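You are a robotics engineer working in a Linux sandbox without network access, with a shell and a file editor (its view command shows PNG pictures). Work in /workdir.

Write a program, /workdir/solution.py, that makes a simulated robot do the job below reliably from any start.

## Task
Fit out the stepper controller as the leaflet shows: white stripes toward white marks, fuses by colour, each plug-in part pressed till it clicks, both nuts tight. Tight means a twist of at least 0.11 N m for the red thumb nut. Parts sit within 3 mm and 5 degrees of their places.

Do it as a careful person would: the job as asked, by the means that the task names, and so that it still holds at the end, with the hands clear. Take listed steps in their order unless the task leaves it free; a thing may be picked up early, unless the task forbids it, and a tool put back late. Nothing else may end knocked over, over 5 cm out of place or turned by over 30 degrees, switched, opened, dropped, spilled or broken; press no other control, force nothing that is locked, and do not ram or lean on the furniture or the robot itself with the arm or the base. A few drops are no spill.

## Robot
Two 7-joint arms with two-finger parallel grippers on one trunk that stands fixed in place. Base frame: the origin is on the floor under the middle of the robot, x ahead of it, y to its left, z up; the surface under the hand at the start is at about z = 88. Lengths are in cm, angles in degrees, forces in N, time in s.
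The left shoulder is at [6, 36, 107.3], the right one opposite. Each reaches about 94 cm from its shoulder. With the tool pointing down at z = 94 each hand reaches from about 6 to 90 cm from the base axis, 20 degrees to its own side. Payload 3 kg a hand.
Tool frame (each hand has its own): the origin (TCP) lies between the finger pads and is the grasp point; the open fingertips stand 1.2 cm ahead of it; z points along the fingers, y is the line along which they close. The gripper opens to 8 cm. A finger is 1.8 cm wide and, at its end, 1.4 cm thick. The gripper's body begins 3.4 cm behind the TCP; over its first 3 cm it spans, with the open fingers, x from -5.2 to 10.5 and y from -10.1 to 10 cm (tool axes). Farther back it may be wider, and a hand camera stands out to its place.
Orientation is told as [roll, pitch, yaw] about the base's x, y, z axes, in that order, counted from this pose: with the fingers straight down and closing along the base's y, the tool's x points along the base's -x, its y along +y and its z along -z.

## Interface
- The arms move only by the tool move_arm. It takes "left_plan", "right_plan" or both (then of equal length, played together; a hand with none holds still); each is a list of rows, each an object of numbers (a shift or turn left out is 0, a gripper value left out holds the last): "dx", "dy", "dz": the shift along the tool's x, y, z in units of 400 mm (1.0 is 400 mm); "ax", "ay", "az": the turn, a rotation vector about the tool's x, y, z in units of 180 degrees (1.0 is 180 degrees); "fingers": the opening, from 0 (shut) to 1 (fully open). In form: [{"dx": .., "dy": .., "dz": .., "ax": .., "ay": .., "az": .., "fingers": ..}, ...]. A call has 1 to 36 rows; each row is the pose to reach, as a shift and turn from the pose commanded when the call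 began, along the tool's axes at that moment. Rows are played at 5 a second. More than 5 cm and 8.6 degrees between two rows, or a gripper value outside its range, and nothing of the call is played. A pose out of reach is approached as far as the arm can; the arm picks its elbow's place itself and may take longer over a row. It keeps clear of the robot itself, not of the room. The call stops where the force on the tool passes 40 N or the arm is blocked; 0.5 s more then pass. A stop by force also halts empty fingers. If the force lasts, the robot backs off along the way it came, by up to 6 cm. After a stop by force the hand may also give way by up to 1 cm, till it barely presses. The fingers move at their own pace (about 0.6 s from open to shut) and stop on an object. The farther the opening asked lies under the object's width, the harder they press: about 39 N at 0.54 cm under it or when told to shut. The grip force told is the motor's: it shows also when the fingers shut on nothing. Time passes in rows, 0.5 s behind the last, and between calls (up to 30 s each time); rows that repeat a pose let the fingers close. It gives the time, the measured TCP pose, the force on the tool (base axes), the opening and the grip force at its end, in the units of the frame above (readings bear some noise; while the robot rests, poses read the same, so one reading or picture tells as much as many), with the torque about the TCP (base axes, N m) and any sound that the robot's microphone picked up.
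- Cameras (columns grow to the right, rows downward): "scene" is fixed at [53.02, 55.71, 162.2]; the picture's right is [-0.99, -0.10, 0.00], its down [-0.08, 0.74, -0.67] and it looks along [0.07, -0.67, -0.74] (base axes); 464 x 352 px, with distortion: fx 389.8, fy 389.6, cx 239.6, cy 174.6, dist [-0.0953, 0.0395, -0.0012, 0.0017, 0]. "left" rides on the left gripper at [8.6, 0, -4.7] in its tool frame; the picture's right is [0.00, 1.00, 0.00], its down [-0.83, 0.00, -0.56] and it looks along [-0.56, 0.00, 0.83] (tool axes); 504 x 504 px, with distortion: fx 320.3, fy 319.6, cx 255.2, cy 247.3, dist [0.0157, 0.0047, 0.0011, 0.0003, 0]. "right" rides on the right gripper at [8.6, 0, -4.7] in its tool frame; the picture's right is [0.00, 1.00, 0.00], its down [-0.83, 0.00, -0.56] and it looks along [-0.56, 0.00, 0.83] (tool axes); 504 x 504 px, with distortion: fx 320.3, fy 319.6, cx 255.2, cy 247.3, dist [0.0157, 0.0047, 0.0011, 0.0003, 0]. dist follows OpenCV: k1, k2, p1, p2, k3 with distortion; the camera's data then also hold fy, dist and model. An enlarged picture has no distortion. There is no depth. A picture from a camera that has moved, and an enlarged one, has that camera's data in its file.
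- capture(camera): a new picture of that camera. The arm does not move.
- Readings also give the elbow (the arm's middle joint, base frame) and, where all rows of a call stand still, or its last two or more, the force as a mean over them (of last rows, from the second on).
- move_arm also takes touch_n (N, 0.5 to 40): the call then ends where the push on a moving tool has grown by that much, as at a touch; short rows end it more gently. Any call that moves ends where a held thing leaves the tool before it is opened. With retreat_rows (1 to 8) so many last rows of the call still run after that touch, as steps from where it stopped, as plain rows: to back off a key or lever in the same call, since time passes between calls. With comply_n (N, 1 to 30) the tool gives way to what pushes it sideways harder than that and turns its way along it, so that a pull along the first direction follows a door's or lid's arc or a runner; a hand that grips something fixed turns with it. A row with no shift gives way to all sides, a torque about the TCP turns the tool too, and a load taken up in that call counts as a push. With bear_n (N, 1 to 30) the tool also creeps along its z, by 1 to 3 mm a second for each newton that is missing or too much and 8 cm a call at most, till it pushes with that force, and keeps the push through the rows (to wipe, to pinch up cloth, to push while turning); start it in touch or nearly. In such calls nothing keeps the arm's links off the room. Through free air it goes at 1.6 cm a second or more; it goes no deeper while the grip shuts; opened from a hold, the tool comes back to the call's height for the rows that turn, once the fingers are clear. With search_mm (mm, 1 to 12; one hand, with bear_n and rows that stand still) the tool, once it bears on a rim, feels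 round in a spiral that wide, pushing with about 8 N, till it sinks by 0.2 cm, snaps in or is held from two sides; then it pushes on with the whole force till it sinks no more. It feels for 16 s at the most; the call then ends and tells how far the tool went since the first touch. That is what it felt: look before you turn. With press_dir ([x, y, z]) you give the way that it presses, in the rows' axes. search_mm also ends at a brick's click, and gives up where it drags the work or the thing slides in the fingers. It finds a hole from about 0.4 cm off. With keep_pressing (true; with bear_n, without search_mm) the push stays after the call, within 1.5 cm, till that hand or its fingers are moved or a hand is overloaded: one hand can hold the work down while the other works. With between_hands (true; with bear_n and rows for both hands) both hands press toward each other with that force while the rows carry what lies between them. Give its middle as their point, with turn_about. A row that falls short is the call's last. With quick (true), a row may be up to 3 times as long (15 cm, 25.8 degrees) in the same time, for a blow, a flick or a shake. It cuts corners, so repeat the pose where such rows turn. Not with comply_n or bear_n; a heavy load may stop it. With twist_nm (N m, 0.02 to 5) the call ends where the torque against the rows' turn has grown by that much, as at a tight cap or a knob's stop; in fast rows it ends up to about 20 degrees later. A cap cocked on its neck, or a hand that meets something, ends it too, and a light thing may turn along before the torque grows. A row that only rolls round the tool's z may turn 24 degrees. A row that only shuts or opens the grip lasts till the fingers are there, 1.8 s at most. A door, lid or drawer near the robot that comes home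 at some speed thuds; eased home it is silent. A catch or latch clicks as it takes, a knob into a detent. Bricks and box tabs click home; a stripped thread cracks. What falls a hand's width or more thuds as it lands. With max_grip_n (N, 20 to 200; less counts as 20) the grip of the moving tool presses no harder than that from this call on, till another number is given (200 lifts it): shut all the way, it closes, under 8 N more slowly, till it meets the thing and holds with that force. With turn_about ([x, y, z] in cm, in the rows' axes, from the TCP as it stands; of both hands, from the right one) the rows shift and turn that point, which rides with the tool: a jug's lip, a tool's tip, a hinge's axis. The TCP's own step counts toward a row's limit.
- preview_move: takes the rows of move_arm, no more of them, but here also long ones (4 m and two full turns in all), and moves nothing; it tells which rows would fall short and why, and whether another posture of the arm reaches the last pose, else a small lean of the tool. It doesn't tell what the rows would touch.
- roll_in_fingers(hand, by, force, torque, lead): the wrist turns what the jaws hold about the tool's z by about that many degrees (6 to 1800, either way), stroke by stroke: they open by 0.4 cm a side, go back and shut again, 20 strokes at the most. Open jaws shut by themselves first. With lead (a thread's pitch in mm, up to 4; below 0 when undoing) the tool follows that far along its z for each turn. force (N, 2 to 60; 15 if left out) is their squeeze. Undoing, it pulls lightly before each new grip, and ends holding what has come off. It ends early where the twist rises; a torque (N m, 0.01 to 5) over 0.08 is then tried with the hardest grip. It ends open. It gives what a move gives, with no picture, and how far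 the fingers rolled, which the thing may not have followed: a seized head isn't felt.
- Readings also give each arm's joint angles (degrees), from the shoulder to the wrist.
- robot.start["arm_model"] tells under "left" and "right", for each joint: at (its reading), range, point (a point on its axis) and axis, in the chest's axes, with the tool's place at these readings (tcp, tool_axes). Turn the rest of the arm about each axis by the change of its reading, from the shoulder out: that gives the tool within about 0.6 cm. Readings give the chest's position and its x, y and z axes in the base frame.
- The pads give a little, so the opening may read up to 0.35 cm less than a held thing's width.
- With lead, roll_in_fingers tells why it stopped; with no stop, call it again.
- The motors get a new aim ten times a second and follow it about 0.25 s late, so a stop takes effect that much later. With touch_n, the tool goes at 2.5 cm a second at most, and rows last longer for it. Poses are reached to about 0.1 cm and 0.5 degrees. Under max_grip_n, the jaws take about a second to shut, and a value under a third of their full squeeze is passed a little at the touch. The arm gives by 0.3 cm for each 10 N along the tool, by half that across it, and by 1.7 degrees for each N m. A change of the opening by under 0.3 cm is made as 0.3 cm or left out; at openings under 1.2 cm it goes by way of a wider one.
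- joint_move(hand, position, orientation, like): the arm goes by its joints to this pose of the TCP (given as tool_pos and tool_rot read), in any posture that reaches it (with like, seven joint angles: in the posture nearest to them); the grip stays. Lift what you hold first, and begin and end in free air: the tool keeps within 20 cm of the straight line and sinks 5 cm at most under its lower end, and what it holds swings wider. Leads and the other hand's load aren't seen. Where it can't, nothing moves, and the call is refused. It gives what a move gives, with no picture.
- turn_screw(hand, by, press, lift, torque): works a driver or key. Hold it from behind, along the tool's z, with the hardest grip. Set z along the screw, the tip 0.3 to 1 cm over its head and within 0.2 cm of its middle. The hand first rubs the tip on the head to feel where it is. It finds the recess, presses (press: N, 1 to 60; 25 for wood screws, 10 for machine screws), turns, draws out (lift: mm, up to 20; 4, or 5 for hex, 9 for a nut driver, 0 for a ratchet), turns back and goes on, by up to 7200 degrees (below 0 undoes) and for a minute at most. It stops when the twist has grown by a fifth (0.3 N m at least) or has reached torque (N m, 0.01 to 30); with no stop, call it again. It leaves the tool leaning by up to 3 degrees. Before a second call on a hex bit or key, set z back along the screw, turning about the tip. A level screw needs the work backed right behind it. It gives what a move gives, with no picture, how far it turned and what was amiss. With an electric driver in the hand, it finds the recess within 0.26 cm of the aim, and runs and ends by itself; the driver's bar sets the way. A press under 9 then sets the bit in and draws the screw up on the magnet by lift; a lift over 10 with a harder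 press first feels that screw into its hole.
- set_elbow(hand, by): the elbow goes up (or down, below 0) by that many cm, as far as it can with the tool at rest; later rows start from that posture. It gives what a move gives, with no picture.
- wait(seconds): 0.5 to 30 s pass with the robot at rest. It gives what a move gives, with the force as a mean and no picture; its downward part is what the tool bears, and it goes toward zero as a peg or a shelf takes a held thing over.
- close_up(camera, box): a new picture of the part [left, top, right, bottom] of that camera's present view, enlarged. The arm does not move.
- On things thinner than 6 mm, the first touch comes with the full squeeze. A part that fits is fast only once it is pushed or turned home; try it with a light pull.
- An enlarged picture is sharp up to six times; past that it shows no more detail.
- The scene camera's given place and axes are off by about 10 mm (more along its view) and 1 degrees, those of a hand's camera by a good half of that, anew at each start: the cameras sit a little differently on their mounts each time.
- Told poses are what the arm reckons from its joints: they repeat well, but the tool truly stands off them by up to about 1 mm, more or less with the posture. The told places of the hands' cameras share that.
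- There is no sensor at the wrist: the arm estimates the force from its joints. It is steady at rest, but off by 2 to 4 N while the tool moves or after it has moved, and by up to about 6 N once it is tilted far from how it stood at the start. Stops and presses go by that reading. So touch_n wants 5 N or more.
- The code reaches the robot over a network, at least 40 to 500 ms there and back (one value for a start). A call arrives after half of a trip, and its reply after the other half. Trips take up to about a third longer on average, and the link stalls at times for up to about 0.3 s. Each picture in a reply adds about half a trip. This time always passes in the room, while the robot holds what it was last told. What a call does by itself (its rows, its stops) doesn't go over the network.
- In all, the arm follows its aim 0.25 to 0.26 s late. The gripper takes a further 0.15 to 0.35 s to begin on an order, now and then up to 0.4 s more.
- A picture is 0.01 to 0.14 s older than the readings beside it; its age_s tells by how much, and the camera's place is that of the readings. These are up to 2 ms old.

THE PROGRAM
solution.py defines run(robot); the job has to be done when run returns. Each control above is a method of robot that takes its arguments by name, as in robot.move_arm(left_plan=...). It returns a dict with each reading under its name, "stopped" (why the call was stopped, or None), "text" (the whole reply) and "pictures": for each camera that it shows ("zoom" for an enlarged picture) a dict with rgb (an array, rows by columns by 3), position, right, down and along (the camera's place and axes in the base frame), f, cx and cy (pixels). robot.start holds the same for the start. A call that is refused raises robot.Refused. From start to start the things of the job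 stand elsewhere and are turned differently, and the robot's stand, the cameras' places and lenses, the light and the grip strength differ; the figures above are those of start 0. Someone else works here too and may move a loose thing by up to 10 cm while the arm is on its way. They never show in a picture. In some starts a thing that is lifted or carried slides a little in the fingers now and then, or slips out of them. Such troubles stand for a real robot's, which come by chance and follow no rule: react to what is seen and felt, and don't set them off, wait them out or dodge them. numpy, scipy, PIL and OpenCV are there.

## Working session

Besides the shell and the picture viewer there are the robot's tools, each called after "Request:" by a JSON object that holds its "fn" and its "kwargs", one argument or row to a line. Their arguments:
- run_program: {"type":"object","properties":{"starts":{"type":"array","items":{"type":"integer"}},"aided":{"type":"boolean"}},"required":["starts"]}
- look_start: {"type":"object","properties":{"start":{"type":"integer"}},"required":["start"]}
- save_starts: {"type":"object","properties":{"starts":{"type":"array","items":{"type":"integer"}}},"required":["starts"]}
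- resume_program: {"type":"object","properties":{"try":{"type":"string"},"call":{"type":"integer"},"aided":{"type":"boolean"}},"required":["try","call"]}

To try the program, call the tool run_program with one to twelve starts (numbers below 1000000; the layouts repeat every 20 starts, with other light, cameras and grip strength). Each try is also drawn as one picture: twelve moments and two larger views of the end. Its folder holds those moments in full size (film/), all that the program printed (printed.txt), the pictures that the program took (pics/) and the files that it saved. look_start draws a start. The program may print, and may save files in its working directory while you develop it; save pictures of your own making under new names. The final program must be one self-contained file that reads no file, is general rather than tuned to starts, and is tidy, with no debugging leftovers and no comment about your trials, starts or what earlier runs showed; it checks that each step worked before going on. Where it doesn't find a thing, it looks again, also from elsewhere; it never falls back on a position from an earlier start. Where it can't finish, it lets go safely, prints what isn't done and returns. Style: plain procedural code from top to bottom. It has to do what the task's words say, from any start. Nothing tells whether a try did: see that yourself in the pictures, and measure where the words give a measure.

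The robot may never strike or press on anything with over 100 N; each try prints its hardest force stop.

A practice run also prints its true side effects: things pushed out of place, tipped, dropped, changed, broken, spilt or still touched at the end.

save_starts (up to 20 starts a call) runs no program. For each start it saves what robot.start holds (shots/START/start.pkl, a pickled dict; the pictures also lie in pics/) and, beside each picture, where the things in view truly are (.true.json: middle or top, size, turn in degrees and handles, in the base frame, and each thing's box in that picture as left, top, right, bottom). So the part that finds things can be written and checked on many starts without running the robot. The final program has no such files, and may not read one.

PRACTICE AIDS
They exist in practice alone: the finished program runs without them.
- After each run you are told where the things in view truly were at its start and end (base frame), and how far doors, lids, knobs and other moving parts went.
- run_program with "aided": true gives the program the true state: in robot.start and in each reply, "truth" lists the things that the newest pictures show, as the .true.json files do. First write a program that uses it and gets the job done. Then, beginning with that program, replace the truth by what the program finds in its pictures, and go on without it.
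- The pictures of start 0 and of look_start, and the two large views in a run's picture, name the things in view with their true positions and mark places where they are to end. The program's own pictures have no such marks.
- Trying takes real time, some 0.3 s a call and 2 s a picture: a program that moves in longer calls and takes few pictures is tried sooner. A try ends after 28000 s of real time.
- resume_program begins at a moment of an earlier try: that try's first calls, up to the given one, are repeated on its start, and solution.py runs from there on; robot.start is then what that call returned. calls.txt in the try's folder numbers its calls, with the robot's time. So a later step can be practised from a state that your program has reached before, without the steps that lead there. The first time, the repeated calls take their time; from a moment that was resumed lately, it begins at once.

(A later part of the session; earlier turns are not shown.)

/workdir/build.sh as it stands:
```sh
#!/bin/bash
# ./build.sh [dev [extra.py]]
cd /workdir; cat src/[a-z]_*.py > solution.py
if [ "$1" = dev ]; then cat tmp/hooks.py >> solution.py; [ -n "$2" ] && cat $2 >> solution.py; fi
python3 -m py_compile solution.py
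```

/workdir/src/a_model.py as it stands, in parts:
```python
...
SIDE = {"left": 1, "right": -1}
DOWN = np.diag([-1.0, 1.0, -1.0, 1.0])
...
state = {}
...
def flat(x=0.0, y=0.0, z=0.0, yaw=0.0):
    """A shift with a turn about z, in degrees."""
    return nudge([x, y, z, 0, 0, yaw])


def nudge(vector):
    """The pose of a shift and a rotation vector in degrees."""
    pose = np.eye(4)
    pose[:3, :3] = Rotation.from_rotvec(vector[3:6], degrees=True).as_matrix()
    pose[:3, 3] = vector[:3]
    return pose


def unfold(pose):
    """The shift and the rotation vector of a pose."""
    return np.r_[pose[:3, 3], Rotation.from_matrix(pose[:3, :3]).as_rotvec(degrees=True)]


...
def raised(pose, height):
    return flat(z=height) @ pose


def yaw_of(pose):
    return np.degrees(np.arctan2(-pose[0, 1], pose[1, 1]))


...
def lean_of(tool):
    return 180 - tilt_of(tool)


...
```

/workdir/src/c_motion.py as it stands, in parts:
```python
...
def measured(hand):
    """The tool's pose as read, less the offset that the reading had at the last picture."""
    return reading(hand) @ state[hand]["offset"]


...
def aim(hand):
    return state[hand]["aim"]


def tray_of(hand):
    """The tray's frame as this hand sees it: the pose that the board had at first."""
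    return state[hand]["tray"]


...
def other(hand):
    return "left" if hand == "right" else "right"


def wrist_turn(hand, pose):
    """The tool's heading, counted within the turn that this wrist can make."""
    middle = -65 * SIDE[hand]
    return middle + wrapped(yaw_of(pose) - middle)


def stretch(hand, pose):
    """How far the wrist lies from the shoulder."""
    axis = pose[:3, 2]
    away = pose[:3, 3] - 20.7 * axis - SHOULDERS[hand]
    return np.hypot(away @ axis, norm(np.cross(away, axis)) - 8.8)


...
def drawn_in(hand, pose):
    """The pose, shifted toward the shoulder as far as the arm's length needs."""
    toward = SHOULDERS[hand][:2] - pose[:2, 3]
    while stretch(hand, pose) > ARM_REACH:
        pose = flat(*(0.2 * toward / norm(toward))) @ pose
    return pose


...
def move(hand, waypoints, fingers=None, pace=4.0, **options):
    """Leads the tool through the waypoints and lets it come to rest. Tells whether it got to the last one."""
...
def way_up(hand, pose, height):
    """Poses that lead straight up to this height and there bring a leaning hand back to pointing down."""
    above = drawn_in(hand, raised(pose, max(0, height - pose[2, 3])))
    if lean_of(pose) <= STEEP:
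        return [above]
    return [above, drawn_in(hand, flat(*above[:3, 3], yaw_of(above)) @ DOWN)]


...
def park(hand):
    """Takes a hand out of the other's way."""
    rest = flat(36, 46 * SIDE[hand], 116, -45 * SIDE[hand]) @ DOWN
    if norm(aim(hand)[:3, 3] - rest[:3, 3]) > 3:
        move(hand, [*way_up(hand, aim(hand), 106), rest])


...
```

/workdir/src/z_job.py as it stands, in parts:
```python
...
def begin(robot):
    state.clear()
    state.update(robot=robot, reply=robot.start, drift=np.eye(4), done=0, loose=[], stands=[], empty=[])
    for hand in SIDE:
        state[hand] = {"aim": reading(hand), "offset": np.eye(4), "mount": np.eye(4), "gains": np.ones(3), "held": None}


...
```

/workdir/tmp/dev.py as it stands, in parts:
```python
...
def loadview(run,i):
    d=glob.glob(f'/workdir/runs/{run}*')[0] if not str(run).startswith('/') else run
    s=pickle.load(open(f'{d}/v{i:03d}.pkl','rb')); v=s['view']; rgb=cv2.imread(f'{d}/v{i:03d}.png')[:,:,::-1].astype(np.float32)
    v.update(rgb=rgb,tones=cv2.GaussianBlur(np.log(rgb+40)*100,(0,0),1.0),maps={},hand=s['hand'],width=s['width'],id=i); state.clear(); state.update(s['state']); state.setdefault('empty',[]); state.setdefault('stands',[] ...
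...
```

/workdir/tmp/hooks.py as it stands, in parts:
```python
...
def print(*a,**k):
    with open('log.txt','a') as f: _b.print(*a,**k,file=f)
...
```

```bash
cd /workdir; grep -h -B3 "SLIP" runs/022*/log.txt | cut -c1-200; grep -l "left the tool" runs/*/printed.txt runs/*/log.txt runs/*/calls.txt 2>/dev/null | tr '\n' ' '; head -c 1500 runs/022_start60/calls.txt
```

```text
[v480] [v481] [v482] [v483] [v484] [v485] [v486] [v487] [v488] [v489] [v490] [v491] [v492] [v493] [v494] [v495] [v496] [v497] [v498] [v499] [v500] [v501] [v502] [v503] [v504] [v505] [v506] [v507] [v50
[v530] m driver 0.70 (-18.01,-4.73,-3.74|0.0,0.0,89.4)
    c916 move l  [ 0.38 -1.47  3.71] h=1.32 F [-0.1, 2.5, -4.0] Tz 0.02 w 0.0 | stopped in row 16 (left hand): the held thing left the tool
SLIP
--
  plan right hold (0.00,1.32,2.12|-54.5,54.5,77.5)t70 g 1 w1.81 from (12.78,1.67,-3.50|39.4,97.3,100.3)t87 L17 to (18.02,-4.83,-3.68|-0.0,-0.0,-179.5) L70
[v609] m red fuse 0.77 (12.86,1.82,-3.48|42.9,100.3,100.5)t90
    c1050 move r  [18.05 -6.16  4.22] h=1.91 F [2.8, -0.6, -2.7] Tz 0.3 w 0.0 | stopped in row 24 (right hand): the held thing left the tool
SLIP
--
  plan right hold (-1.00,0.04,1.50|-18.2,-88.6,14.8)t90 g 0 w2.43 from (15.03,-6.35,-3.12|126.8,-3.6,-126.6)t90 L0 to (16.50,-2.50,-3.05|-127.3,-0.0,127.3)t90 L2
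[v081] m pillar 0.39 (15.61,-6.24,-3.07|-131.7,-0.6,122.6)t94
    c367 move r  [14.06 -6.27  2.25] h=-0.17 F [-1.1, -1.0, -2.3] Tz 0.12 w 0.0 | stopped in row 3 (right hand): the held thing left the tool
SLIP
--
  plan right hold (0.00,0.00,1.60|0.0,0.0,180.0) g 2 w1.60 from (22.58,-0.01,-3.75|-0.0,0.0,0.0) L0 to (-7.90,-0.09,3.30|0.0,0.0,1.1) L0
[v161] m nut 0.94 (22.60,-0.01,-3.75|-0.0,-0.0,0.0)
    c487 move r  [12.13 -0.08  5.37] h=0.56 F [1.6, -0.9, 0.5] Tz -0.05 w 0.0 | stopped in row 10 (right hand): the held thing left the tool
SLIP
--
  plan right hold (0.00,0.00,1.60|0.0,0.0,180.0) g 2 w1.60 from (27.16,-0.02,-3.75|-0.0,0.0,0.0) L0 to (8.08,0.19,3.30|0.0,0.0,1.1) L0
[v166] m nut 0.95 (27.20,-0.00,-3.75|0.0,-0.0,0.0)
    c510 move r  [20.97  0.11  1.28] h=-3.66 F [1.1, 0.3, -0.8] Tz -0.06 w 0.0 | stopped in row 8 (right hand): the held thing left the tool
SLIP
runs/010_start0/printed.txt runs/013_start11/printed.txt runs/018_start37/log.txt runs/018_start43/log.txt runs/022_start64/log.txt runs/022_start66/log.txt runs/022_start67/log.txt 1 3.4 s move_arm
2 6.4 s move_arm
3 6.5 s close_up
4 12.0 s move_arm
5 12.1 s close_up
6 16.4 s move_arm
7 16.5 s close_up
8 21.5 s move_arm
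9 21.6 s close_up
10 27.6 s move_arm
11 27.7 s close_up
12 33.0 s move_arm
13 33.1 s close_up
14 37.2 s move_arm
15 37.3 s close_up
16 43.4 s move_arm
17 47.8 s move_arm
18 47.9 s close_up
19 52.0 s move_arm
20 52.1 s close_up
21 57.2 s move_arm
22 57.3 s close_up
23 63.1 s move_arm
24 63.2 s close_up
25 68.2 s move_arm
26 68.2 s close_up
27 72.2 s move_arm
28 72.3 s close_up
29 78.7 s move_arm
30 82.9 s move_arm
31 83.0 s close_up
32 107.3 s close_up
33 111.0 s close_up
34 127.5 s close_up
35 131.6 s close_up
36 145.4 s move_arm
37 145.5 s close_up
38 152.3 s close_up
39 154.9 s close_up
40 160.8 s close_up
41 167.9 s move_arm
42 171.7 s move_arm
43 171.8 s close_up
44 186.6 s close_up
45 193.3 s close_up
46 212.9 s move_arm
47 213.0 s close_up
48 217.0 s move_arm
49 219.2 s move_arm
50 221.0 s move_arm
51 226.3 s move_arm
52 226.4 s close_up
53 228.8 s move_arm
54 230.4 s move_arm
55 232.6 s move_arm
56 234.6 s move_arm
57 236.8 s move_arm
58 238.2 s move_arm
59 241.3 s move_arm
60 241.3 s close_up
61 244.9 s move_arm
62 247.1 s move_arm
63 248.8 s move_arm
64 254.1 s move_arm
65 254.2 s close_up
66 256.6 s move_arm
67 258.1 s move_arm
68 260.1 s move_arm
69 262.1 s move_arm
70 264.1 s move_arm
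71 266.5 s move_arm
72 267.9 s move_arm
73 272.2 s move_arm
74 272.3 s close_up
75 276.1 s move_arm
76 278.3 s move_arm
77 280.1 s move_arm
78 
```

```bash
cd /workdir; python3 tmp/blk.py 1500 022_start65 022_start67 | cut -c1-260 | head -120
```

```text
#### 022_start65
== terminal block [-1.7  4.4] call 73 t=675
  plan left g 2 w1.15 from (-22.6,-0.1,-3.7|-0,0,90) L0 to (-1.6,4.4,0.1|0,0,-0) L0
  [v030] m terminal block 0.79 (-22.6,-0.1,-3.7|-0,-0,90)
  DROP terminal block 0.73 [-7.28  3.19  6.4 ] []
  Trying again: the left hand did not get the terminal block to where it was sent
  [v031] m terminal block 0.57 (-5.2,2.9,0.9|16,90,-13)t91
  Not done: no hand can bring the terminal block to its place
== knob [ 8.1 -3.9] call 128 t=1058
  plan right g 2 w1.80 from (27.1,-4.6,-3.7|0,0,-0) L0 to (8.1,-3.9,0.7|0,0,-0) L0
  [v037] m knob 0.80 (27.2,-4.6,-3.7|-0,-0,-0)
  DROP knob 0.59 [16.93 -4.26  1.45] []
  Trying again: the right hand did not get the knob to where it was sent
  [v038] m knob 0.74 (15.3,-1.5,-2.1|1,-179,-0)t179
  plan right g 1 w1.80 from (15.3,-1.5,-2.1|1,-179,-0)t179 L1 to (-4.3,-6.2,0.9|-69,69,69)t90 L90
  [v039] m knob 0.62 (15.3,-1.5,-2.1|0,-179,-1)t179
  [v040] held 0.33 0.29      c149 move r bear_n=5 [-4.38 -6.05  1.24] h=-1.04 F [2.3, 2.3, 3.9] Tz -0.2 w 1.72 |
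  plan left g 1 w1.80 from (-4.3,-6.2,0.9|-69,69,69)t90 L9 to (-14.2,1.5,-2.8|-127,0,127)t90 L9
  [v041] m knob 0.33 (-4.2,-4.7,0.8|72,68,-66)t92
  Trying again: the knob has moved
  plan right g 1 w1.80 from (-4.2,-4.7,0.8|65,78,-76)t92 L20 to (-4.3,-5.4,0.0|0,0,90) L75
  Trying again: the knob is not where it was seen
  ..[v046] m knob 0.31 (3.0,13.1,-5.2|-66,63,69)t84
  ..[v056] m knob 0.49 (-2.0,-6.6,-5.2|65,74,-65)t92
  Not done: no hand can bring the knob to its place
== driver [5.1 0.3] call 192 t=1435
  plan left g 2 w1.40 from (-13.4,-4.7,-3.7|0,-0,-0) L0 to (5.1,0.2,0.1|0,0,0) L0
  [v059] m driver 0.76 (-13.4,-4.7,-3.7|-0,-0,0)
  DROP driver 0.74 [ 0.85 -0.73  3.7 ] []
  Trying again: the left hand did not get the driver to where it was sent
  [v060] m driver 0.63 (-0.0,-0.9,0.0|0,0,1)
  plan right g 2 w1.40 from (-0.0,-0.9,0.0|0,0,1) L0 to (5.1,0.2,0.1|0,0,0) L0
  [v061] m driver 0.65 (0.0,-1.0,0.0|0,0,1)
  [v062] held 0.70 0.65  board 0.48 (0.0,-0.0,-0.0|0,-0,-0)..!
== driver [-1.7  0.3] call 232 t=1652
  plan left g 2 w1.40 from (-22.6,-4.7,-3.7|0,0,-0) L0 to (-1.6,0.3,0.1|0,0,0) L0
  [v065] m driver 0.75 (-22.6,-4.7,-3.7|-0,-0,0)
  [v066] held 0.71 0.73  board 0.50 (0.0,0.0,-0.0|0,0,0)... <c245 bear_n=30 search_mm=2.5 [-1.95 0.39 3.32] the left tool went since the first touch: [-0.07, 0.29, 0.07]>.
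  [v067] held 0.73 0.80  board 0.52 (0.0,0.0,-0.0|0,0,0)... <c255 bear_n=30 search_mm=2.5 [-1.44 0.58 3.32] the left tool went since the first touch: [0.14, -0.26, 0.1]>.
  [v068] held 0.74 0.81  board 0.50 (0.0,0.0,-0.0|0,0,0)... <c265 bear_n=30 search_mm=2.5 [-1.93 0.66 3.32] the left tool went since the first touch: [0.2, 0.32, 0.07]>.
  [v069] held 0.75 0.84  board 0.50 (0.0,0.0,-0.0|0,0,0)... <c275 bear_n=30 search_mm=2.5 [-1.54 0.71 3.27] the left tool went since the first touch: [0.29, 0.02, 0.06]>.
  Trying again: the driver did not go home
  [v070] held 0.67 0.72      c282 move l bear_n=5 [-22.57  -4.6   -1.44] h=-3.73 F [-0.4, 0.6, 5.2] Tz 0.04 w 1.3 |
  plan left g 2 w1.40 from (-22.6,-4.7,-3.7|0,0,-0) L0 to (-1.6,0.3,0.1|0,0,0) L0
  [v071] m driver 0.76 (-22.5,-4.6,-3.7|0,-0,0)
  [v072] held 0.68 0.83  board 0.50 (0.0,0.0,-0.0|0,0,0)... <c297 bear_n=30 search_mm=2.5 [-1.56 0.55 3.28] stopped in row 3 (left hand): the force on the tool passed its limit a>.
  [v073] held 0.67 0.80  board 0.49 (0.0,0.0,-0.0|0,0,0)... <c307 bear_n=30 search_mm=2.5 [-1.5 0.54 3.28] stopped in row 3 (left hand): the force on the tool passed its limit a ...
== yellow fuse [-1.4 -3.9] call 423 t=3116
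  plan right g 2 w0.50 from (13.4,-4.7,-3.6|0,0,-0) L0 to (-1.3,-3.9,0.1|0,0,0) L0
  [v088] m yellow fuse 0.88 (13.4,-4.7,-3.6|0,-0,0)
  DROP yellow fuse 0.20 [13.43 -4.71  3.26] []
  Trying again: the right hand did not get the yellow fuse to where it was sent
  [v089] m yellow fuse 0.71 (13.4,-4.6,-3.6|-0,0,-1)
  plan right g 2 w0.50 from (13.4,-4.6,-3.6|-0,0,-1) L0 to (-1.3,-3.9,0.1|0,0,0) L0
  [v090] m yellow fuse 0.90 (13.4,-4.6,-3.6|0,-0,-1)
  [v091] held 0.47 0.53  board 0.55 (0.0,-0.0,0.0|0,0,0)..!
#### 022_start67
== terminal block [-5.1  4.4] call 85 t=749
  plan left g 2 w1.15 from (-27.2,-0.0,-3.7|0,-0,-0) L0 to (-5.0,4.3,0.1|0,0,0) L0
  [v032] m terminal block 0.82 (-27.2,-0.1,-3.7|0,0,0)
  DROP terminal block 0.76 [-9.51  3.48  4.6 ] []
  Trying again: the left hand did not get the terminal block to where it was sent
  ..[v036] m terminal block 0.88 (2.6,7.0,-2.7|128,-2,-125)t91
  Not done: no hand can bring the terminal block to its place
== driver [5.1 0.3] call 127 t=1002
  plan right g 2 w1.40 from (-13.4,-4.6,-3.7|0,-0,0) L0 to (5.0,0.2,0.1|0,0,-0) L0
  [v041] m driver 0.62 (-13.3,-4.7,-3.7|0,0,0)
  DROP driver 0.69 [-0.58 -1.13  3.7 ] []
  Trying again: the right hand did not get the driver to where it was sent
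  [v042] m driver 0.57 (-1.6,-2.0,0.7|67,-3,-4)t67
  plan left g 0 w1.64 from (-1.6,-2.0,0.7|67,-3,-4)t67 L0 to (-14.2,1.5,-3.0|52,-52,-78)t67 L1
  [v043] m driver 0.58 (-1.6,-2.0,0.7|65,-2,-4)t66
  [v044] held 0.30 0.32      c149 move l bear_n=5 [-14.97   1.59  -1.63] h=-4.09 F [1.2, 3.8, 5.8] Tz 0.19 w 1.45 |
  plan left g 1 w1.53 from (-14.2,1.5,-3.0|52,-52,-78)t67 L0 to (-1.4,-2.3,0.0|0,0,179) L67
  [v045] m driver 0.51 (-13.5,1.6,-2.4|86,-88,-55)t115
  Trying again: the driver has moved
  plan left g 1 w1.53 from (-13.5,1.6,-2.4|86,-88,-55)t115 L17 to (-1.4,-5.4,0.0|0,0,179) L98
  [v046] m driver 0.39 (-15.4,1.6,-2.4|91,90,51)t120
  Trying again: the driver has moved
  plan right g 0 w2.80 from (-15.4,1.6,-2.4|91,90,51)t120 L0 to (-17.7,1.5,-2.4|86,-86,-56)t114 L6
  [v047] m driver 0.71 (-14.1,1.6,-3.0|50,-50,-79)t65
  Trying again: the driver has moved
  plan left g 1 w1.53 from (-14.1,1.6,-3.0|50,-50,-79)t65 L0 to (-1.4,-2.3,0.0|0,0,179) L65
  [v048] m driver 0.47 (-14.3,1.5,-3.0|49,-53,-78)t66
  [v049] held 0.61 0.60      c169 move l bear_n=5 [-1.44 -2.15  1.86] h=-0.60 F [-2.9, 2.9, 6.1] Tz -0.18 w 1.42 |
  plan left g 1 w1.30 from (-1.4,-2.3,0.0|0,0,179) L5 to (-15.0,5.5,-3.7|0,0,0) L5 ...
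== driver [1.7 0.3] call 196 t=1474
  plan right g 2 w1.40 from (-18.0,-4.7,-3.7|-0,-0,89) L0 to (1.6,0.2,0.1|0,0,0) L0
  [v054] m driver 0.64 (-17.9,-4.7,-3.7|-0,-0,89)
  DROP driver 0.51 [-9.64 -2.55  6.4 ] []
  Trying again: the right hand did not get the driver to where it was sent
  ..[v080] m driver 0.56 (-31.0,-7.1,-5.3|-83,70,74)t98
  plan left g 2 w1.40 from (-22.5,-4.6,-3.7|0,0,0) L0 to (1.6,0.2,0.1|0,0,0) L0
  [v081] m driver 0.78 (-22.6,-4.7,-3.7|0,-0,0)
  [v082] held 0.68 0.71  board 0.69 (-0.0,-0.0,0.0|0,0,0).!
== red fuse [-7.4 -3.9] call 304 t=3344
  plan right g 2 w0.50 from (18.0,-4.5,-3.6|0,0,1) L0 to (-7.3,-4.0,0.1|0,0,0) L0
  [v091] m red fuse 0.71 (18.0,-4.6,-3.6|-0,-0,-0)
  DROP red fuse 0.90 [-5.9  -4.04  3.8 ] []
  Trying again: the right hand did not get the red fuse to where it was sent
  [v092] m red fuse 0.44 (-6.8,-2.3,0.2|62,-71,-65)t89
  plan left g 1 w1.81 from (-6.8,-2.3,0.2|-73,-64,74)t89 L18 to (18.0,-4.5,-3.6|0,0,1) L72
  Trying again: the red fuse is not where it was seen
  ..[v146] m red fuse 0.52 (-6.6,-3.1,0.8|123,14,-126)t89
  Not done: no hand can bring the red fuse to its place
== nut [-8.   0.3] call 481 t=4448
  plan right g 2 w1.60 from (22.5,-0.0,-3.7|-0,0,0) L0 to (-7.9,-0.0,3.3|0,0,1) L0
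  [v161] m nut 0.94 (22.6,-0.0,-3.7|-0,-0,0) <c487  [12.13 -0.08 5.37] stopped in row 10 (right hand): the held thing left the tool>
  SLIP
  [v162] Trying again: the right hand did not get the nut to where it was sent
  [v163] m nut 0.78 (14.8,-0.0,-3.7|-0,-0,0)
  plan right g 2 w1.60 from (14.8,-0.0,-3.7|-0,-0,0) L0 to (-7.9,-0.0,3.3|0,0,1) L0
  [v164] m nut 0.94 (14.8,-0.0,-3.7|0,0,0)
  [v165] held 0.74 0.76  board 0.35 (0.0,-0.2,0.0|0,-0,1) <c501 touch_n=7 [-7.92 -0.12 5.45] stopped in row 3 (right hand): the force on the tool changed by as muc>.
== nut [8.  0.3] call 504 t=4524
  plan right g 2 w1.60 from (27.1,-0.0,-3.7|-0,0,0) L0 to (8.0,0.1,3.3|0,0,1) L0
  [v166] m nut 0.95 (27.2,-0.0,-3.7|0,-0,0) <c510  [20.97 0.11 1.28] stopped in row 8 (right hand): the held thing left the tool>
  SLIP
  [v167] Trying again: the right hand did not get the nut to where it was sent
  ..[v170] m nut 0.76 (23.2,0.0,-3.7|0,0,0)
```

```bash
cd /workdir; grep -n -A14 "^== relay" runs/022_start61/log.txt | cut -c1-330 | head -50; grep CAL runs/022_start61/log.txt; grep -h " L[4-9][0-9]$\| L10[0-9]$" runs/022*/log.txt | sed 's/hold ([^)]*)t\?[0-9]* //' | cut -c1-170
```

```text
281:== relay [ 1.8 -3.9] call 908 t=12564
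282-  plan right hold (0.00,0.00,2.30|0.0,0.0,180.0) g 2 w1.95 from (13.37,-0.23,-3.75|0.0,0.0,0.4) L0 to (1.52,-4.33,0.10|0.0,0.0,1.0) L0
283-[v405] m relay 0.90 (13.43,-0.14,-3.75|-0.0,0.0,0.2)
284-[v406] held 0.60 (0.04,-0.01,0.00|-0.0,-0.0,0.1) 0.69 (0.11,-0.01,-0.01|-0.0,2.5,0.0)  board 0.66 (-0.34,-0.47,0.02|0.1,-0.0,1.0)
285-    c918 move r bear_n=6 [ 1.61 -4.34  3.11] h=0.70 F [-0.2, -0.2, 6.0] Tz -0.31 w 1.84 | 
286-    c919 move r bear_n=18 [ 1.6  -4.34  2.88] h=0.47 F [-1.7, -0.5, 17.7] Tz -0.28 w 1.84 | 
287-    c920 move r bear_n=30 [ 1.61 -4.34  2.48] h=0.07 F [-1.6, -1.8, 29.4] Tz -0.23 w 1.84 |  heard: snap
288:== relay [ 5.  -3.9] call 922 t=12627
289-  plan right hold (0.00,0.00,2.30|0.0,0.0,180.0) g 2 w1.95 from (17.98,-0.24,-3.75|-0.0,-0.0,0.7) L0 to (4.73,-4.28,0.10|0.0,0.0,1.0) L0
290-[v407] m relay 0.88 (18.02,-0.13,-3.75|0.0,0.0,-0.6)
291-DROP relay 0.28 [16.7  -0.54  1.95] []
292-Trying again: the right hand did not get the relay to where it was sent
293-[v408] m relay 0.66 (16.47,1.75,-2.77|0.1,-126.7,-127.3)t90
294-  plan right hold (-0.00,0.38,1.85|-69.1,69.1,69.4)t90 g 1 w1.51 from (16.47,1.75,-2.77|0.1,-126.7,-127.3)t90 L0 to (-4.64,-6.00,0.00|-0.0,-0.0,-179.0) L90
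295-[v409] m relay 0.88 (16.47,1.82,-2.79|-0.1,-126.5,-127.9)t89
296-Trying again: the right hand did not get where it was sent
297-Not done: the right hand did not get where it was sent
298-    c940 move r touch_n=7 [16.45  3.03 -2.41] h=-4.82 F [-1.4, 0.6, 1.4] Tz -0.42 w 1.47 | stopped in row 1 (right hand): the force on the tool changed by as much as was asked
299-== pillar [8.  0.3] call 942 t=12722
300-  plan right hold (0.00,0.00,3.00|0.0,0.0,180.0) g 2 w1.40 from (22.56,4.80,-3.74|-0.0,0.0,-0.0) L0 to (7.66,-0.03,0.00|0.0,0.0,1.0) L0
301-[v410] m pillar 0.80 (22.64,4.86,-3.76|-0.0,-0.0,-0.0)
302-[v411] held 0.60 (-0.03,0.00,-0.03|0.1,0.0,-0.0) 0.62 (0.03,-0.00,-0.07|0.2,0.1,-0.0)  board 0.51 (-0.33,-0.51,0.04|-0.1,0.2,1.1)
[v001] [v002] [v003] [v004] [v005] [v006] [v007]   CAL right (-0.17,-0.11,-1.87|-0.3,0.3,-0.2) (68.97,-0.87,94.23|0.0,0.0,-88.6) t=65
[v008] [v009] [v010] [v011] [v012] [v013]   CAL left (-0.49,0.74,-0.25|-0.3,0.4,-0.5) (69.09,-0.89,94.09|0.0,0.0,-88.5) t=126
  plan left g 1 w2.03 from (-24.25,0.06,-3.16|66.6,-73.4,-73.4)t90 L0 to (-1.35,-5.57,0.00|-0.0,-0.0,-180.0) L90
  plan left g 1 w2.03 from (-18.50,0.44,-3.16|0.0,127.3,127.3)t90 L0 to (-1.35,-5.57,0.00|-0.0,-0.0,-180.0) L90
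  plan left g 1 w2.03 from (-24.26,0.04,-3.14|67.0,-73.3,-72.9)t90 L0 to (-1.34,-5.51,0.00|0.0,0.0,180.0) L90
  plan right g 1 w1.51 from (16.47,1.75,-2.77|0.1,-126.7,-127.3)t90 L0 to (-4.64,-6.00,0.00|-0.0,-0.0,-179.0) L90
  plan left g 1 w1.40 from (-27.63,-6.51,-3.03|-66.4,69.0,71.6)t88 L2 to (-4.41,-5.54,0.00|0.0,0.0,90.5) L88
  plan left g 1 w1.40 from (-25.65,-4.68,-3.06|-125.1,-0.8,127.3)t89 L1 to (-4.41,-5.54,0.00|0.0,0.0,90.5) L89
  plan left g 1 w1.40 from (-25.90,-5.69,-3.12|-125.3,-1.5,127.7)t89 L1 to (-4.41,-5.54,0.00|0.0,0.0,90.5) L89
  plan right g 1 w1.81 from (12.78,1.67,-3.50|39.4,97.3,100.3)t87 L17 to (18.02,-4.83,-3.68|-0.0,-0.0,-179.5) L70
  plan right g 1 w1.80 from (15.30,-1.50,-2.17|1.5,-179.6,-0.9)t179 L1 to (-4.38,-6.24,0.90|-69.2,69.3,69.2)t90 L90
  plan right g 1 w1.80 from (-4.23,-4.78,0.86|65.7,78.2,-76.5)t92 L20 to (-4.38,-5.45,0.00|0.0,0.0,90.0) L75
  plan right g 1 w1.93 from (17.34,1.50,-3.00|0.0,90.0,0.0)t90 L0 to (-4.22,-5.65,0.00|0.0,0.0,91.2) L90
  plan right g 1 w1.40 from (16.54,-5.94,-3.01|-126.4,0.7,-126.2)t90 L1 to (-4.23,-5.67,0.00|0.0,0.0,-88.8) L90
  plan right g 1 w1.40 from (12.46,-6.38,-2.96|-128.3,2.4,-125.7)t91 L1 to (-4.23,-5.67,0.00|0.0,0.0,-88.8) L91
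  plan right g 1 w1.60 from (27.52,-3.54,-2.91|71.3,69.1,-69.9)t91 L0 to (-4.37,-6.80,0.00|0.0,0.0,88.6) L91
  plan right g 1 w1.60 from (21.34,-2.50,-2.95|0.0,90.0,0.0)t90 L0 to (-4.36,-6.75,0.00|0.0,0.0,88.6) L90
  plan left g 1 w1.53 from (-14.28,1.50,-3.01|52.1,-52.1,-78.7)t67 L0 to (-1.41,-2.33,0.00|0.0,0.0,179.9) L67
  plan left g 1 w1.53 from (-13.59,1.63,-2.41|86.1,-88.1,-55.7)t115 L17 to (-1.42,-5.48,0.00|0.0,0.0,179.9) L98
  plan left g 1 w1.53 from (-14.19,1.64,-3.04|50.6,-50.6,-79.9)t65 L0 to (-1.41,-2.33,0.00|0.0,0.0,179.9) L65
  plan right g 1 w2.09 from (-26.30,-2.55,-2.92|0.0,95.0,0.0)t95 L0 to (-4.42,-5.52,0.00|0.0,0.0,90.0) L95
  plan left g 1 w1.81 from (-6.86,-2.38,0.23|-73.5,-64.3,74.1)t89 L18 to (18.02,-4.59,-3.68|0.0,0.0,1.0) L72
```

```bash
cd /workdir; sed -n '922,945p' runs/022_start61/calls.txt | tr '\n' ';'; echo; ls runs/022_start61 | grep -v '^v\|^c[0-9]' ; cat runs/022_start61/printed.txt | head -20 | cut -c1-400; cat > tmp/q.py <<'E'
exec(open('/workdir/tmp/dev.py').read())
v=loadview('022_start61',409)
print(unfold(inv(tray_of('right'))@v['tool']), wrist_turn('right',v['tool']), yaw_of(v['tool']), lean_of(v['tool']))
t=v['tool']; print(t)
start=tray_of('right')@nudge([16.47,1.82,-2.79,-0.1,-126.5,-127.9]); hold=nudge([0,.38,1.85,-69.1,69.1,69.4])@inv(DOWN)
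end=tray_of('right')@nudge([-4.64,-6,0,0,0,-179])
a=start@hold; b=raised(end@hold,1.5); clear=tray_of('right')[2,3]+6.4
for p in [a,*way_up('right',a,clear),*way_up('right',b,clear)[::-1],b]: print(p[:3,3],yaw_of(p),wrist_turn('right',p),lean_of(p),p[2,0],stretch('right',p))
E
python3 tmp/q.py
```

```text
922 7015.9 s move_arm;923 7019.1 s move_arm;924 7019.4 s close_up;925 7023.7 s move_arm;926 7026.1 s move_arm;927 7028.3 s move_arm;928 7030.8 s move_arm;929 7032.9 s move_arm;930 7035.2 s move_arm;931 7039.8 s move_arm;932 7040.3 s close_up;933 7061.5 s move_arm;934 7061.8 s close_up;935 7065.0 s move_arm;936 7067.4 s move_arm;937 7069.4 s move_arm;938 7076.4 s move_arm;939 7083.2 s move_arm;940 7084.9 s move_arm;941 7086.9 s move_arm;942 7088.4 s move_arm;943 7093.7 s move_arm;944 7094.0 s close_up;945 7096.9 s move_arm;
calls.txt
film
film.png
log.txt
pics
printed.txt
solution.py
[  16.495    3.118    2.22  -126.752 -127.574    0.005] 181.72061247855447 -178.2793875214455 0.20360463925121053
[[  1.      0.03    0.002  72.473]
 [  0.03   -1.      0.002 -17.287]
 [  0.002  -0.002  -1.     96.453]
 [  0.      0.      0.      1.   ]]
[ 73.02  -17.249  91.843] -178.61601933932252 181.38398066067748 0.40245212214318826 0.006688396982526389 60.86954811112349
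[ 73.02  -17.249 100.633] -178.61601933932252 181.38398066067748 0.40245212214318826 0.006688396982526389 62.2369460735355
[ 62.48    3.612 100.633] -177.6489290102395 182.3510709897605 0.0 0.0 61.80016791492626
[ 62.48    3.612 100.633] -177.64892901023947 182.3510709897605 89.75257631613646 0.9999906758121357 47.320662570125315
[62.48   3.612 97.583] -177.64892901023947 182.3510709897605 89.75257631613646 0.9999906758121357 47.72307200810909
```

```bash
cd /workdir; cat > tmp/x4.py <<'E'

def run(robot):
    import builtins
    P=builtins.print
    begin(robot)
    P({h:[(round(j['range'][0]),round(j['range'][1])) for j in (robot.start['arm_model'][h]['joints'] if 'joints' in robot.start['arm_model'][h] else [])] for h in SIDE}, list(robot.start['arm_model']['left']))
    def rows_to(hand,way):
        return [dict(zip(("dx","dy","dz","ax","ay","az"),(unfold(inv(aim(hand))@p)/[40,40,40,180,180,180]).tolist())) for p in way]
    def rep(tag,hand,goal):
        m=unfold(inv(goal)@measured(hand)); P(tag,f'{norm(m[:3]):.1f} {norm(m[3:]):.1f}',np.round(state['reply'][hand+'_joint angles']).astype(int).tolist(),state['reply']['stopped'] or '')
    for hand in ('right','left'):
        park(other(hand)); s=SIDE[hand]
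        for x in (62.5,56,50):
            for y in (-4,-12,4,12):
                a=flat(x+10,-s*y+s*21,104,180)@DOWN
                b=flat(x,s*y,104,180)@DOWN
                c=b@nudge([0,0,0,0,90,0])
                if c[0,2]<0: c=b@nudge([0,0,0,0,-90,0])
                move(hand,[drawn_in(hand,a)])
                if x==62.5 and y==-4: P(robot.preview_move(**{hand+'_plan':rows_to(hand,[b,c])})['text'][:600])
                move(hand,[b]); rep(f'{hand[0]} {x} {y} down',hand,b)
                move(hand,[c]); rep('      level',hand,c)
                move(hand,[b]); m=unfold(inv(b)@measured(hand))
                if norm(m[:3])>.5 or norm(m[3:])>2: rep('      back',hand,b)
E
./build.sh dev tmp/x4.py; echo ok
```

```text
ok
```

Request:
{"fn": "run_program", "kwargs": {
  "starts": [61]
}}

```text
start 61: the program ran to its end; ended at 328 s after 100 calls; force stops 0; side effects: none; picture: runs/023_start61/film.png
truly, at the start (base frame, cm): controller base middle [69.1, -0.9, 94.6], turned -89.0 degrees; white pillar middle [73.6, 21.8, 91.9], turned -89.0 degrees; white pillar middle [74.4, -23.4, 91.9], turned -89.0 degrees; fan bridge middle [80.1, -0.7, 91.9], turned -89.0 degrees; purple motor driver middle [64.1, 12.4, 91.4], turned -89.0 degrees; green terminal block middle [68.7, 12.5, 91.4], turned -89.0 degrees; purple motor driver middle [64.0, 17.0, 91.4], turned 1.0 degrees; green terminal block middle [68.6, 17.1, 91.4], turned -89.0 degrees; purple motor driver middle [63.9, 21.6, 91.4], turned -89.0 degrees; green terminal block middle [68.5, 21.7, 91.4], turned 1.0 degrees; purple motor driver middle [63.8, 26.2, 91.4], turned -179.0 degrees; green terminal block middle [68.4, 26.3, 91.4], turned -89.0 degrees; red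 fuse middle [64.6, -18.9, 91.4], turned -89.0 degrees; blue fuse middle [64.7, -23.5, 91.4], turned -89.0 degrees; yellow fuse middle [64.5, -14.3, 91.4], turned -89.0 degrees; orange relay middle [69.1, -14.3, 91.5], turned -89.0 degrees
truly, at the end (base frame, cm): controller base middle [69.1, -0.9, 94.6], turned -89.0 degrees; white pillar middle [73.6, 21.8, 91.9], turned -89.0 degrees; white pillar middle [74.4, -23.4, 91.9], turned -89.0 degrees; fan bridge middle [80.1, -0.7, 91.9], turned -89.0 degrees; purple motor driver middle [64.1, 12.4, 91.4], turned -89.0 degrees; green terminal block middle [68.7, 12.5, 91.4], turned -89.0 degrees; purple motor driver middle [64.0, 17.0, 91.4], turned 1.0 degrees; green terminal block middle [68.6, 17.1, 91.4], turned -89.0 degrees; purple motor driver middle [63.9, 21.6, 91.4], turned -89.0 degrees; green terminal block middle [68.5, 21.7, 91.4], turned 1.0 degrees; purple motor driver middle [63.8, 26.2, 91.4], turned -179.0 degrees; green terminal block middle [68.4, 26.3, 91.4], turned -89.0 degrees; red fuse middle [64.6, -18.9, 91.4], turned -89.0 degrees; blue fuse middle [64.7, -23.5, 91.4], turned -89.0 degrees; yellow fuse middle [64.5, -14.3, 91.4], turned -89.0 degrees; orange relay middle [69.1, -14.3, 91.5], turned -89.0 degrees
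31] 
r 62.5 -12 down 0.1 0.2 [34, 39, 11, 67, -7, 75, -136] 
      level 0.0 0.2 [71, 30, -25, 105, -114, 54, -35] 
r 62.5 4 down 0.0 0.2 [21, 19, 10, 98, -3, 64, -148] 
      level 0.0 0.1 [45, 12, -7, 128, -134, 59, -26] 
r 62.5 12 down 0.1 0.2 [20, 13, 3, 107, -1, 61, -156] 
      level 0.0 0.2 [31, 6, -1, 137, -144, 59, -21] 
r 56 -4 down 0.1 0.2 [32, 17, 8, 100, -3, 63, -139] 
      level 0.0 0.3 [52, 13, -2, 128, -123, 66, -32] 
r 56 -12 down 0.0 0.1 [38, 28, 8, 85, -4, 68, -134] 
      level 0.1 0.3 [71, 23, -17, 115, -114, 62, -35] 
r 56 4 down 0.0 0.1 [28, 9, 5, 111, -1, 59, -147] 
      level 0.1 0.2 [36, 6, 8, 138, -130, 65, -27] 
r 56 12 down 0.0 0.2 [26, 3, 0, 120, 0, 57, -154] 
      level 0.1 0.2 [21, -2, 14, 147, -139, 62, -22] 
r 50 -4 down 0.0 0.2 [32, 10, 11, 111, -2, 59, -136] 
      level 0.0 0.0 [44, 9, 13, 135, -119, 72, -32] 
r 50 -12 down 0.0 0.1 [40, 19, 8, 97, -3, 64, -131] 
      level 0.0 0.2 [65, 18, -3, 122, -112, 71, -36] 
r 50 4 down 0.0 0.2 [30, 1, 6, 122, 0, 57, -144] 
      level 0.0 0.2 [26, 0, 25, 146, -125, 69, -28] 
r 50 12 down 0.1 0.3 [23, -6, 5, 130, 1, 55, -152] 
      level 0.1 0.2 [4, -11, 37, 155, -132, 61, -19] 
every row is in reach
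l 62.5 -4 down 0.1 0.0 [47, 28, -15, 85, 7, 68, -149] 
      level 0.0 0.2 [104, 46, -71, 114, -111, 31, -15] 
l 62.5 -12 down 0.0 0.1 [50, 39, -15, 67, 10, 75, -144] 
      level 0.1 0.1 [109, 82, -89, 106, -56, 4, -42] 
l 62.5 4 down 0.0 0.1 [44, 20, -17, 97, 6, 64, -154] 
      level 0.1 0.1 [77, 16, -41, 127, -132, 54, -20] 
l 62.5 12 down 0.0 0.1 [42, 14, -21, 106, 6, 61, -161] 
      level 0.0 0.2 [56, 7, -26, 136, -143, 57, -18] 
l 56 -4 down 0.1 0.2 [48, 18, -11, 100, 4, 63, -143] 
      level 0.0 0.3 [76, 15, -27, 127, -120, 61, -29] 
l 56 -12 down 0.1 0.1 [54, 28, -13, 85, 7, 68, -140] 
      level 0.0 0.3 [101, 34, -53, 113, -103, 48, -31] 
l 56 4 down 0.0 0.2 [48, 10, -16, 111, 3, 59, -149] 
      level 0.0 0.2 [56, 6, -12, 138, -130, 64, -26] 
l 56 12 down 0.0 0.2 [45, 3, -19, 120, 1, 57, -155] 
      level 0.0 0.2 [39, -2, -4, 147, -139, 63, -21] 
l 50 -4 down 0.0 0.1 [45, 10, -3, 111, 1, 60, -138] 
      level 0.0 0.1 [57, 8, 0, 135, -118, 71, -32] 
l 50 -12 down 0.0 0.1 [50, 19, -3, 97, 1, 64, -133] 
      level 0.1 0.2 [80, 19, -20, 122, -110, 67, -35] 
l 50 4 down 0.1 0.1 [42, 1, -6, 122, 0, 57, -144] 
      level 0.1 0.2 [38, 0, 12, 146, -125, 69, -27] 
l 50 12 down 0.1 0.1 [39, -6, -10, 130, -1, 56, -150] 
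      level 0.0 0.1 [23, -9, 18, 156, -133, 64, -21]
```

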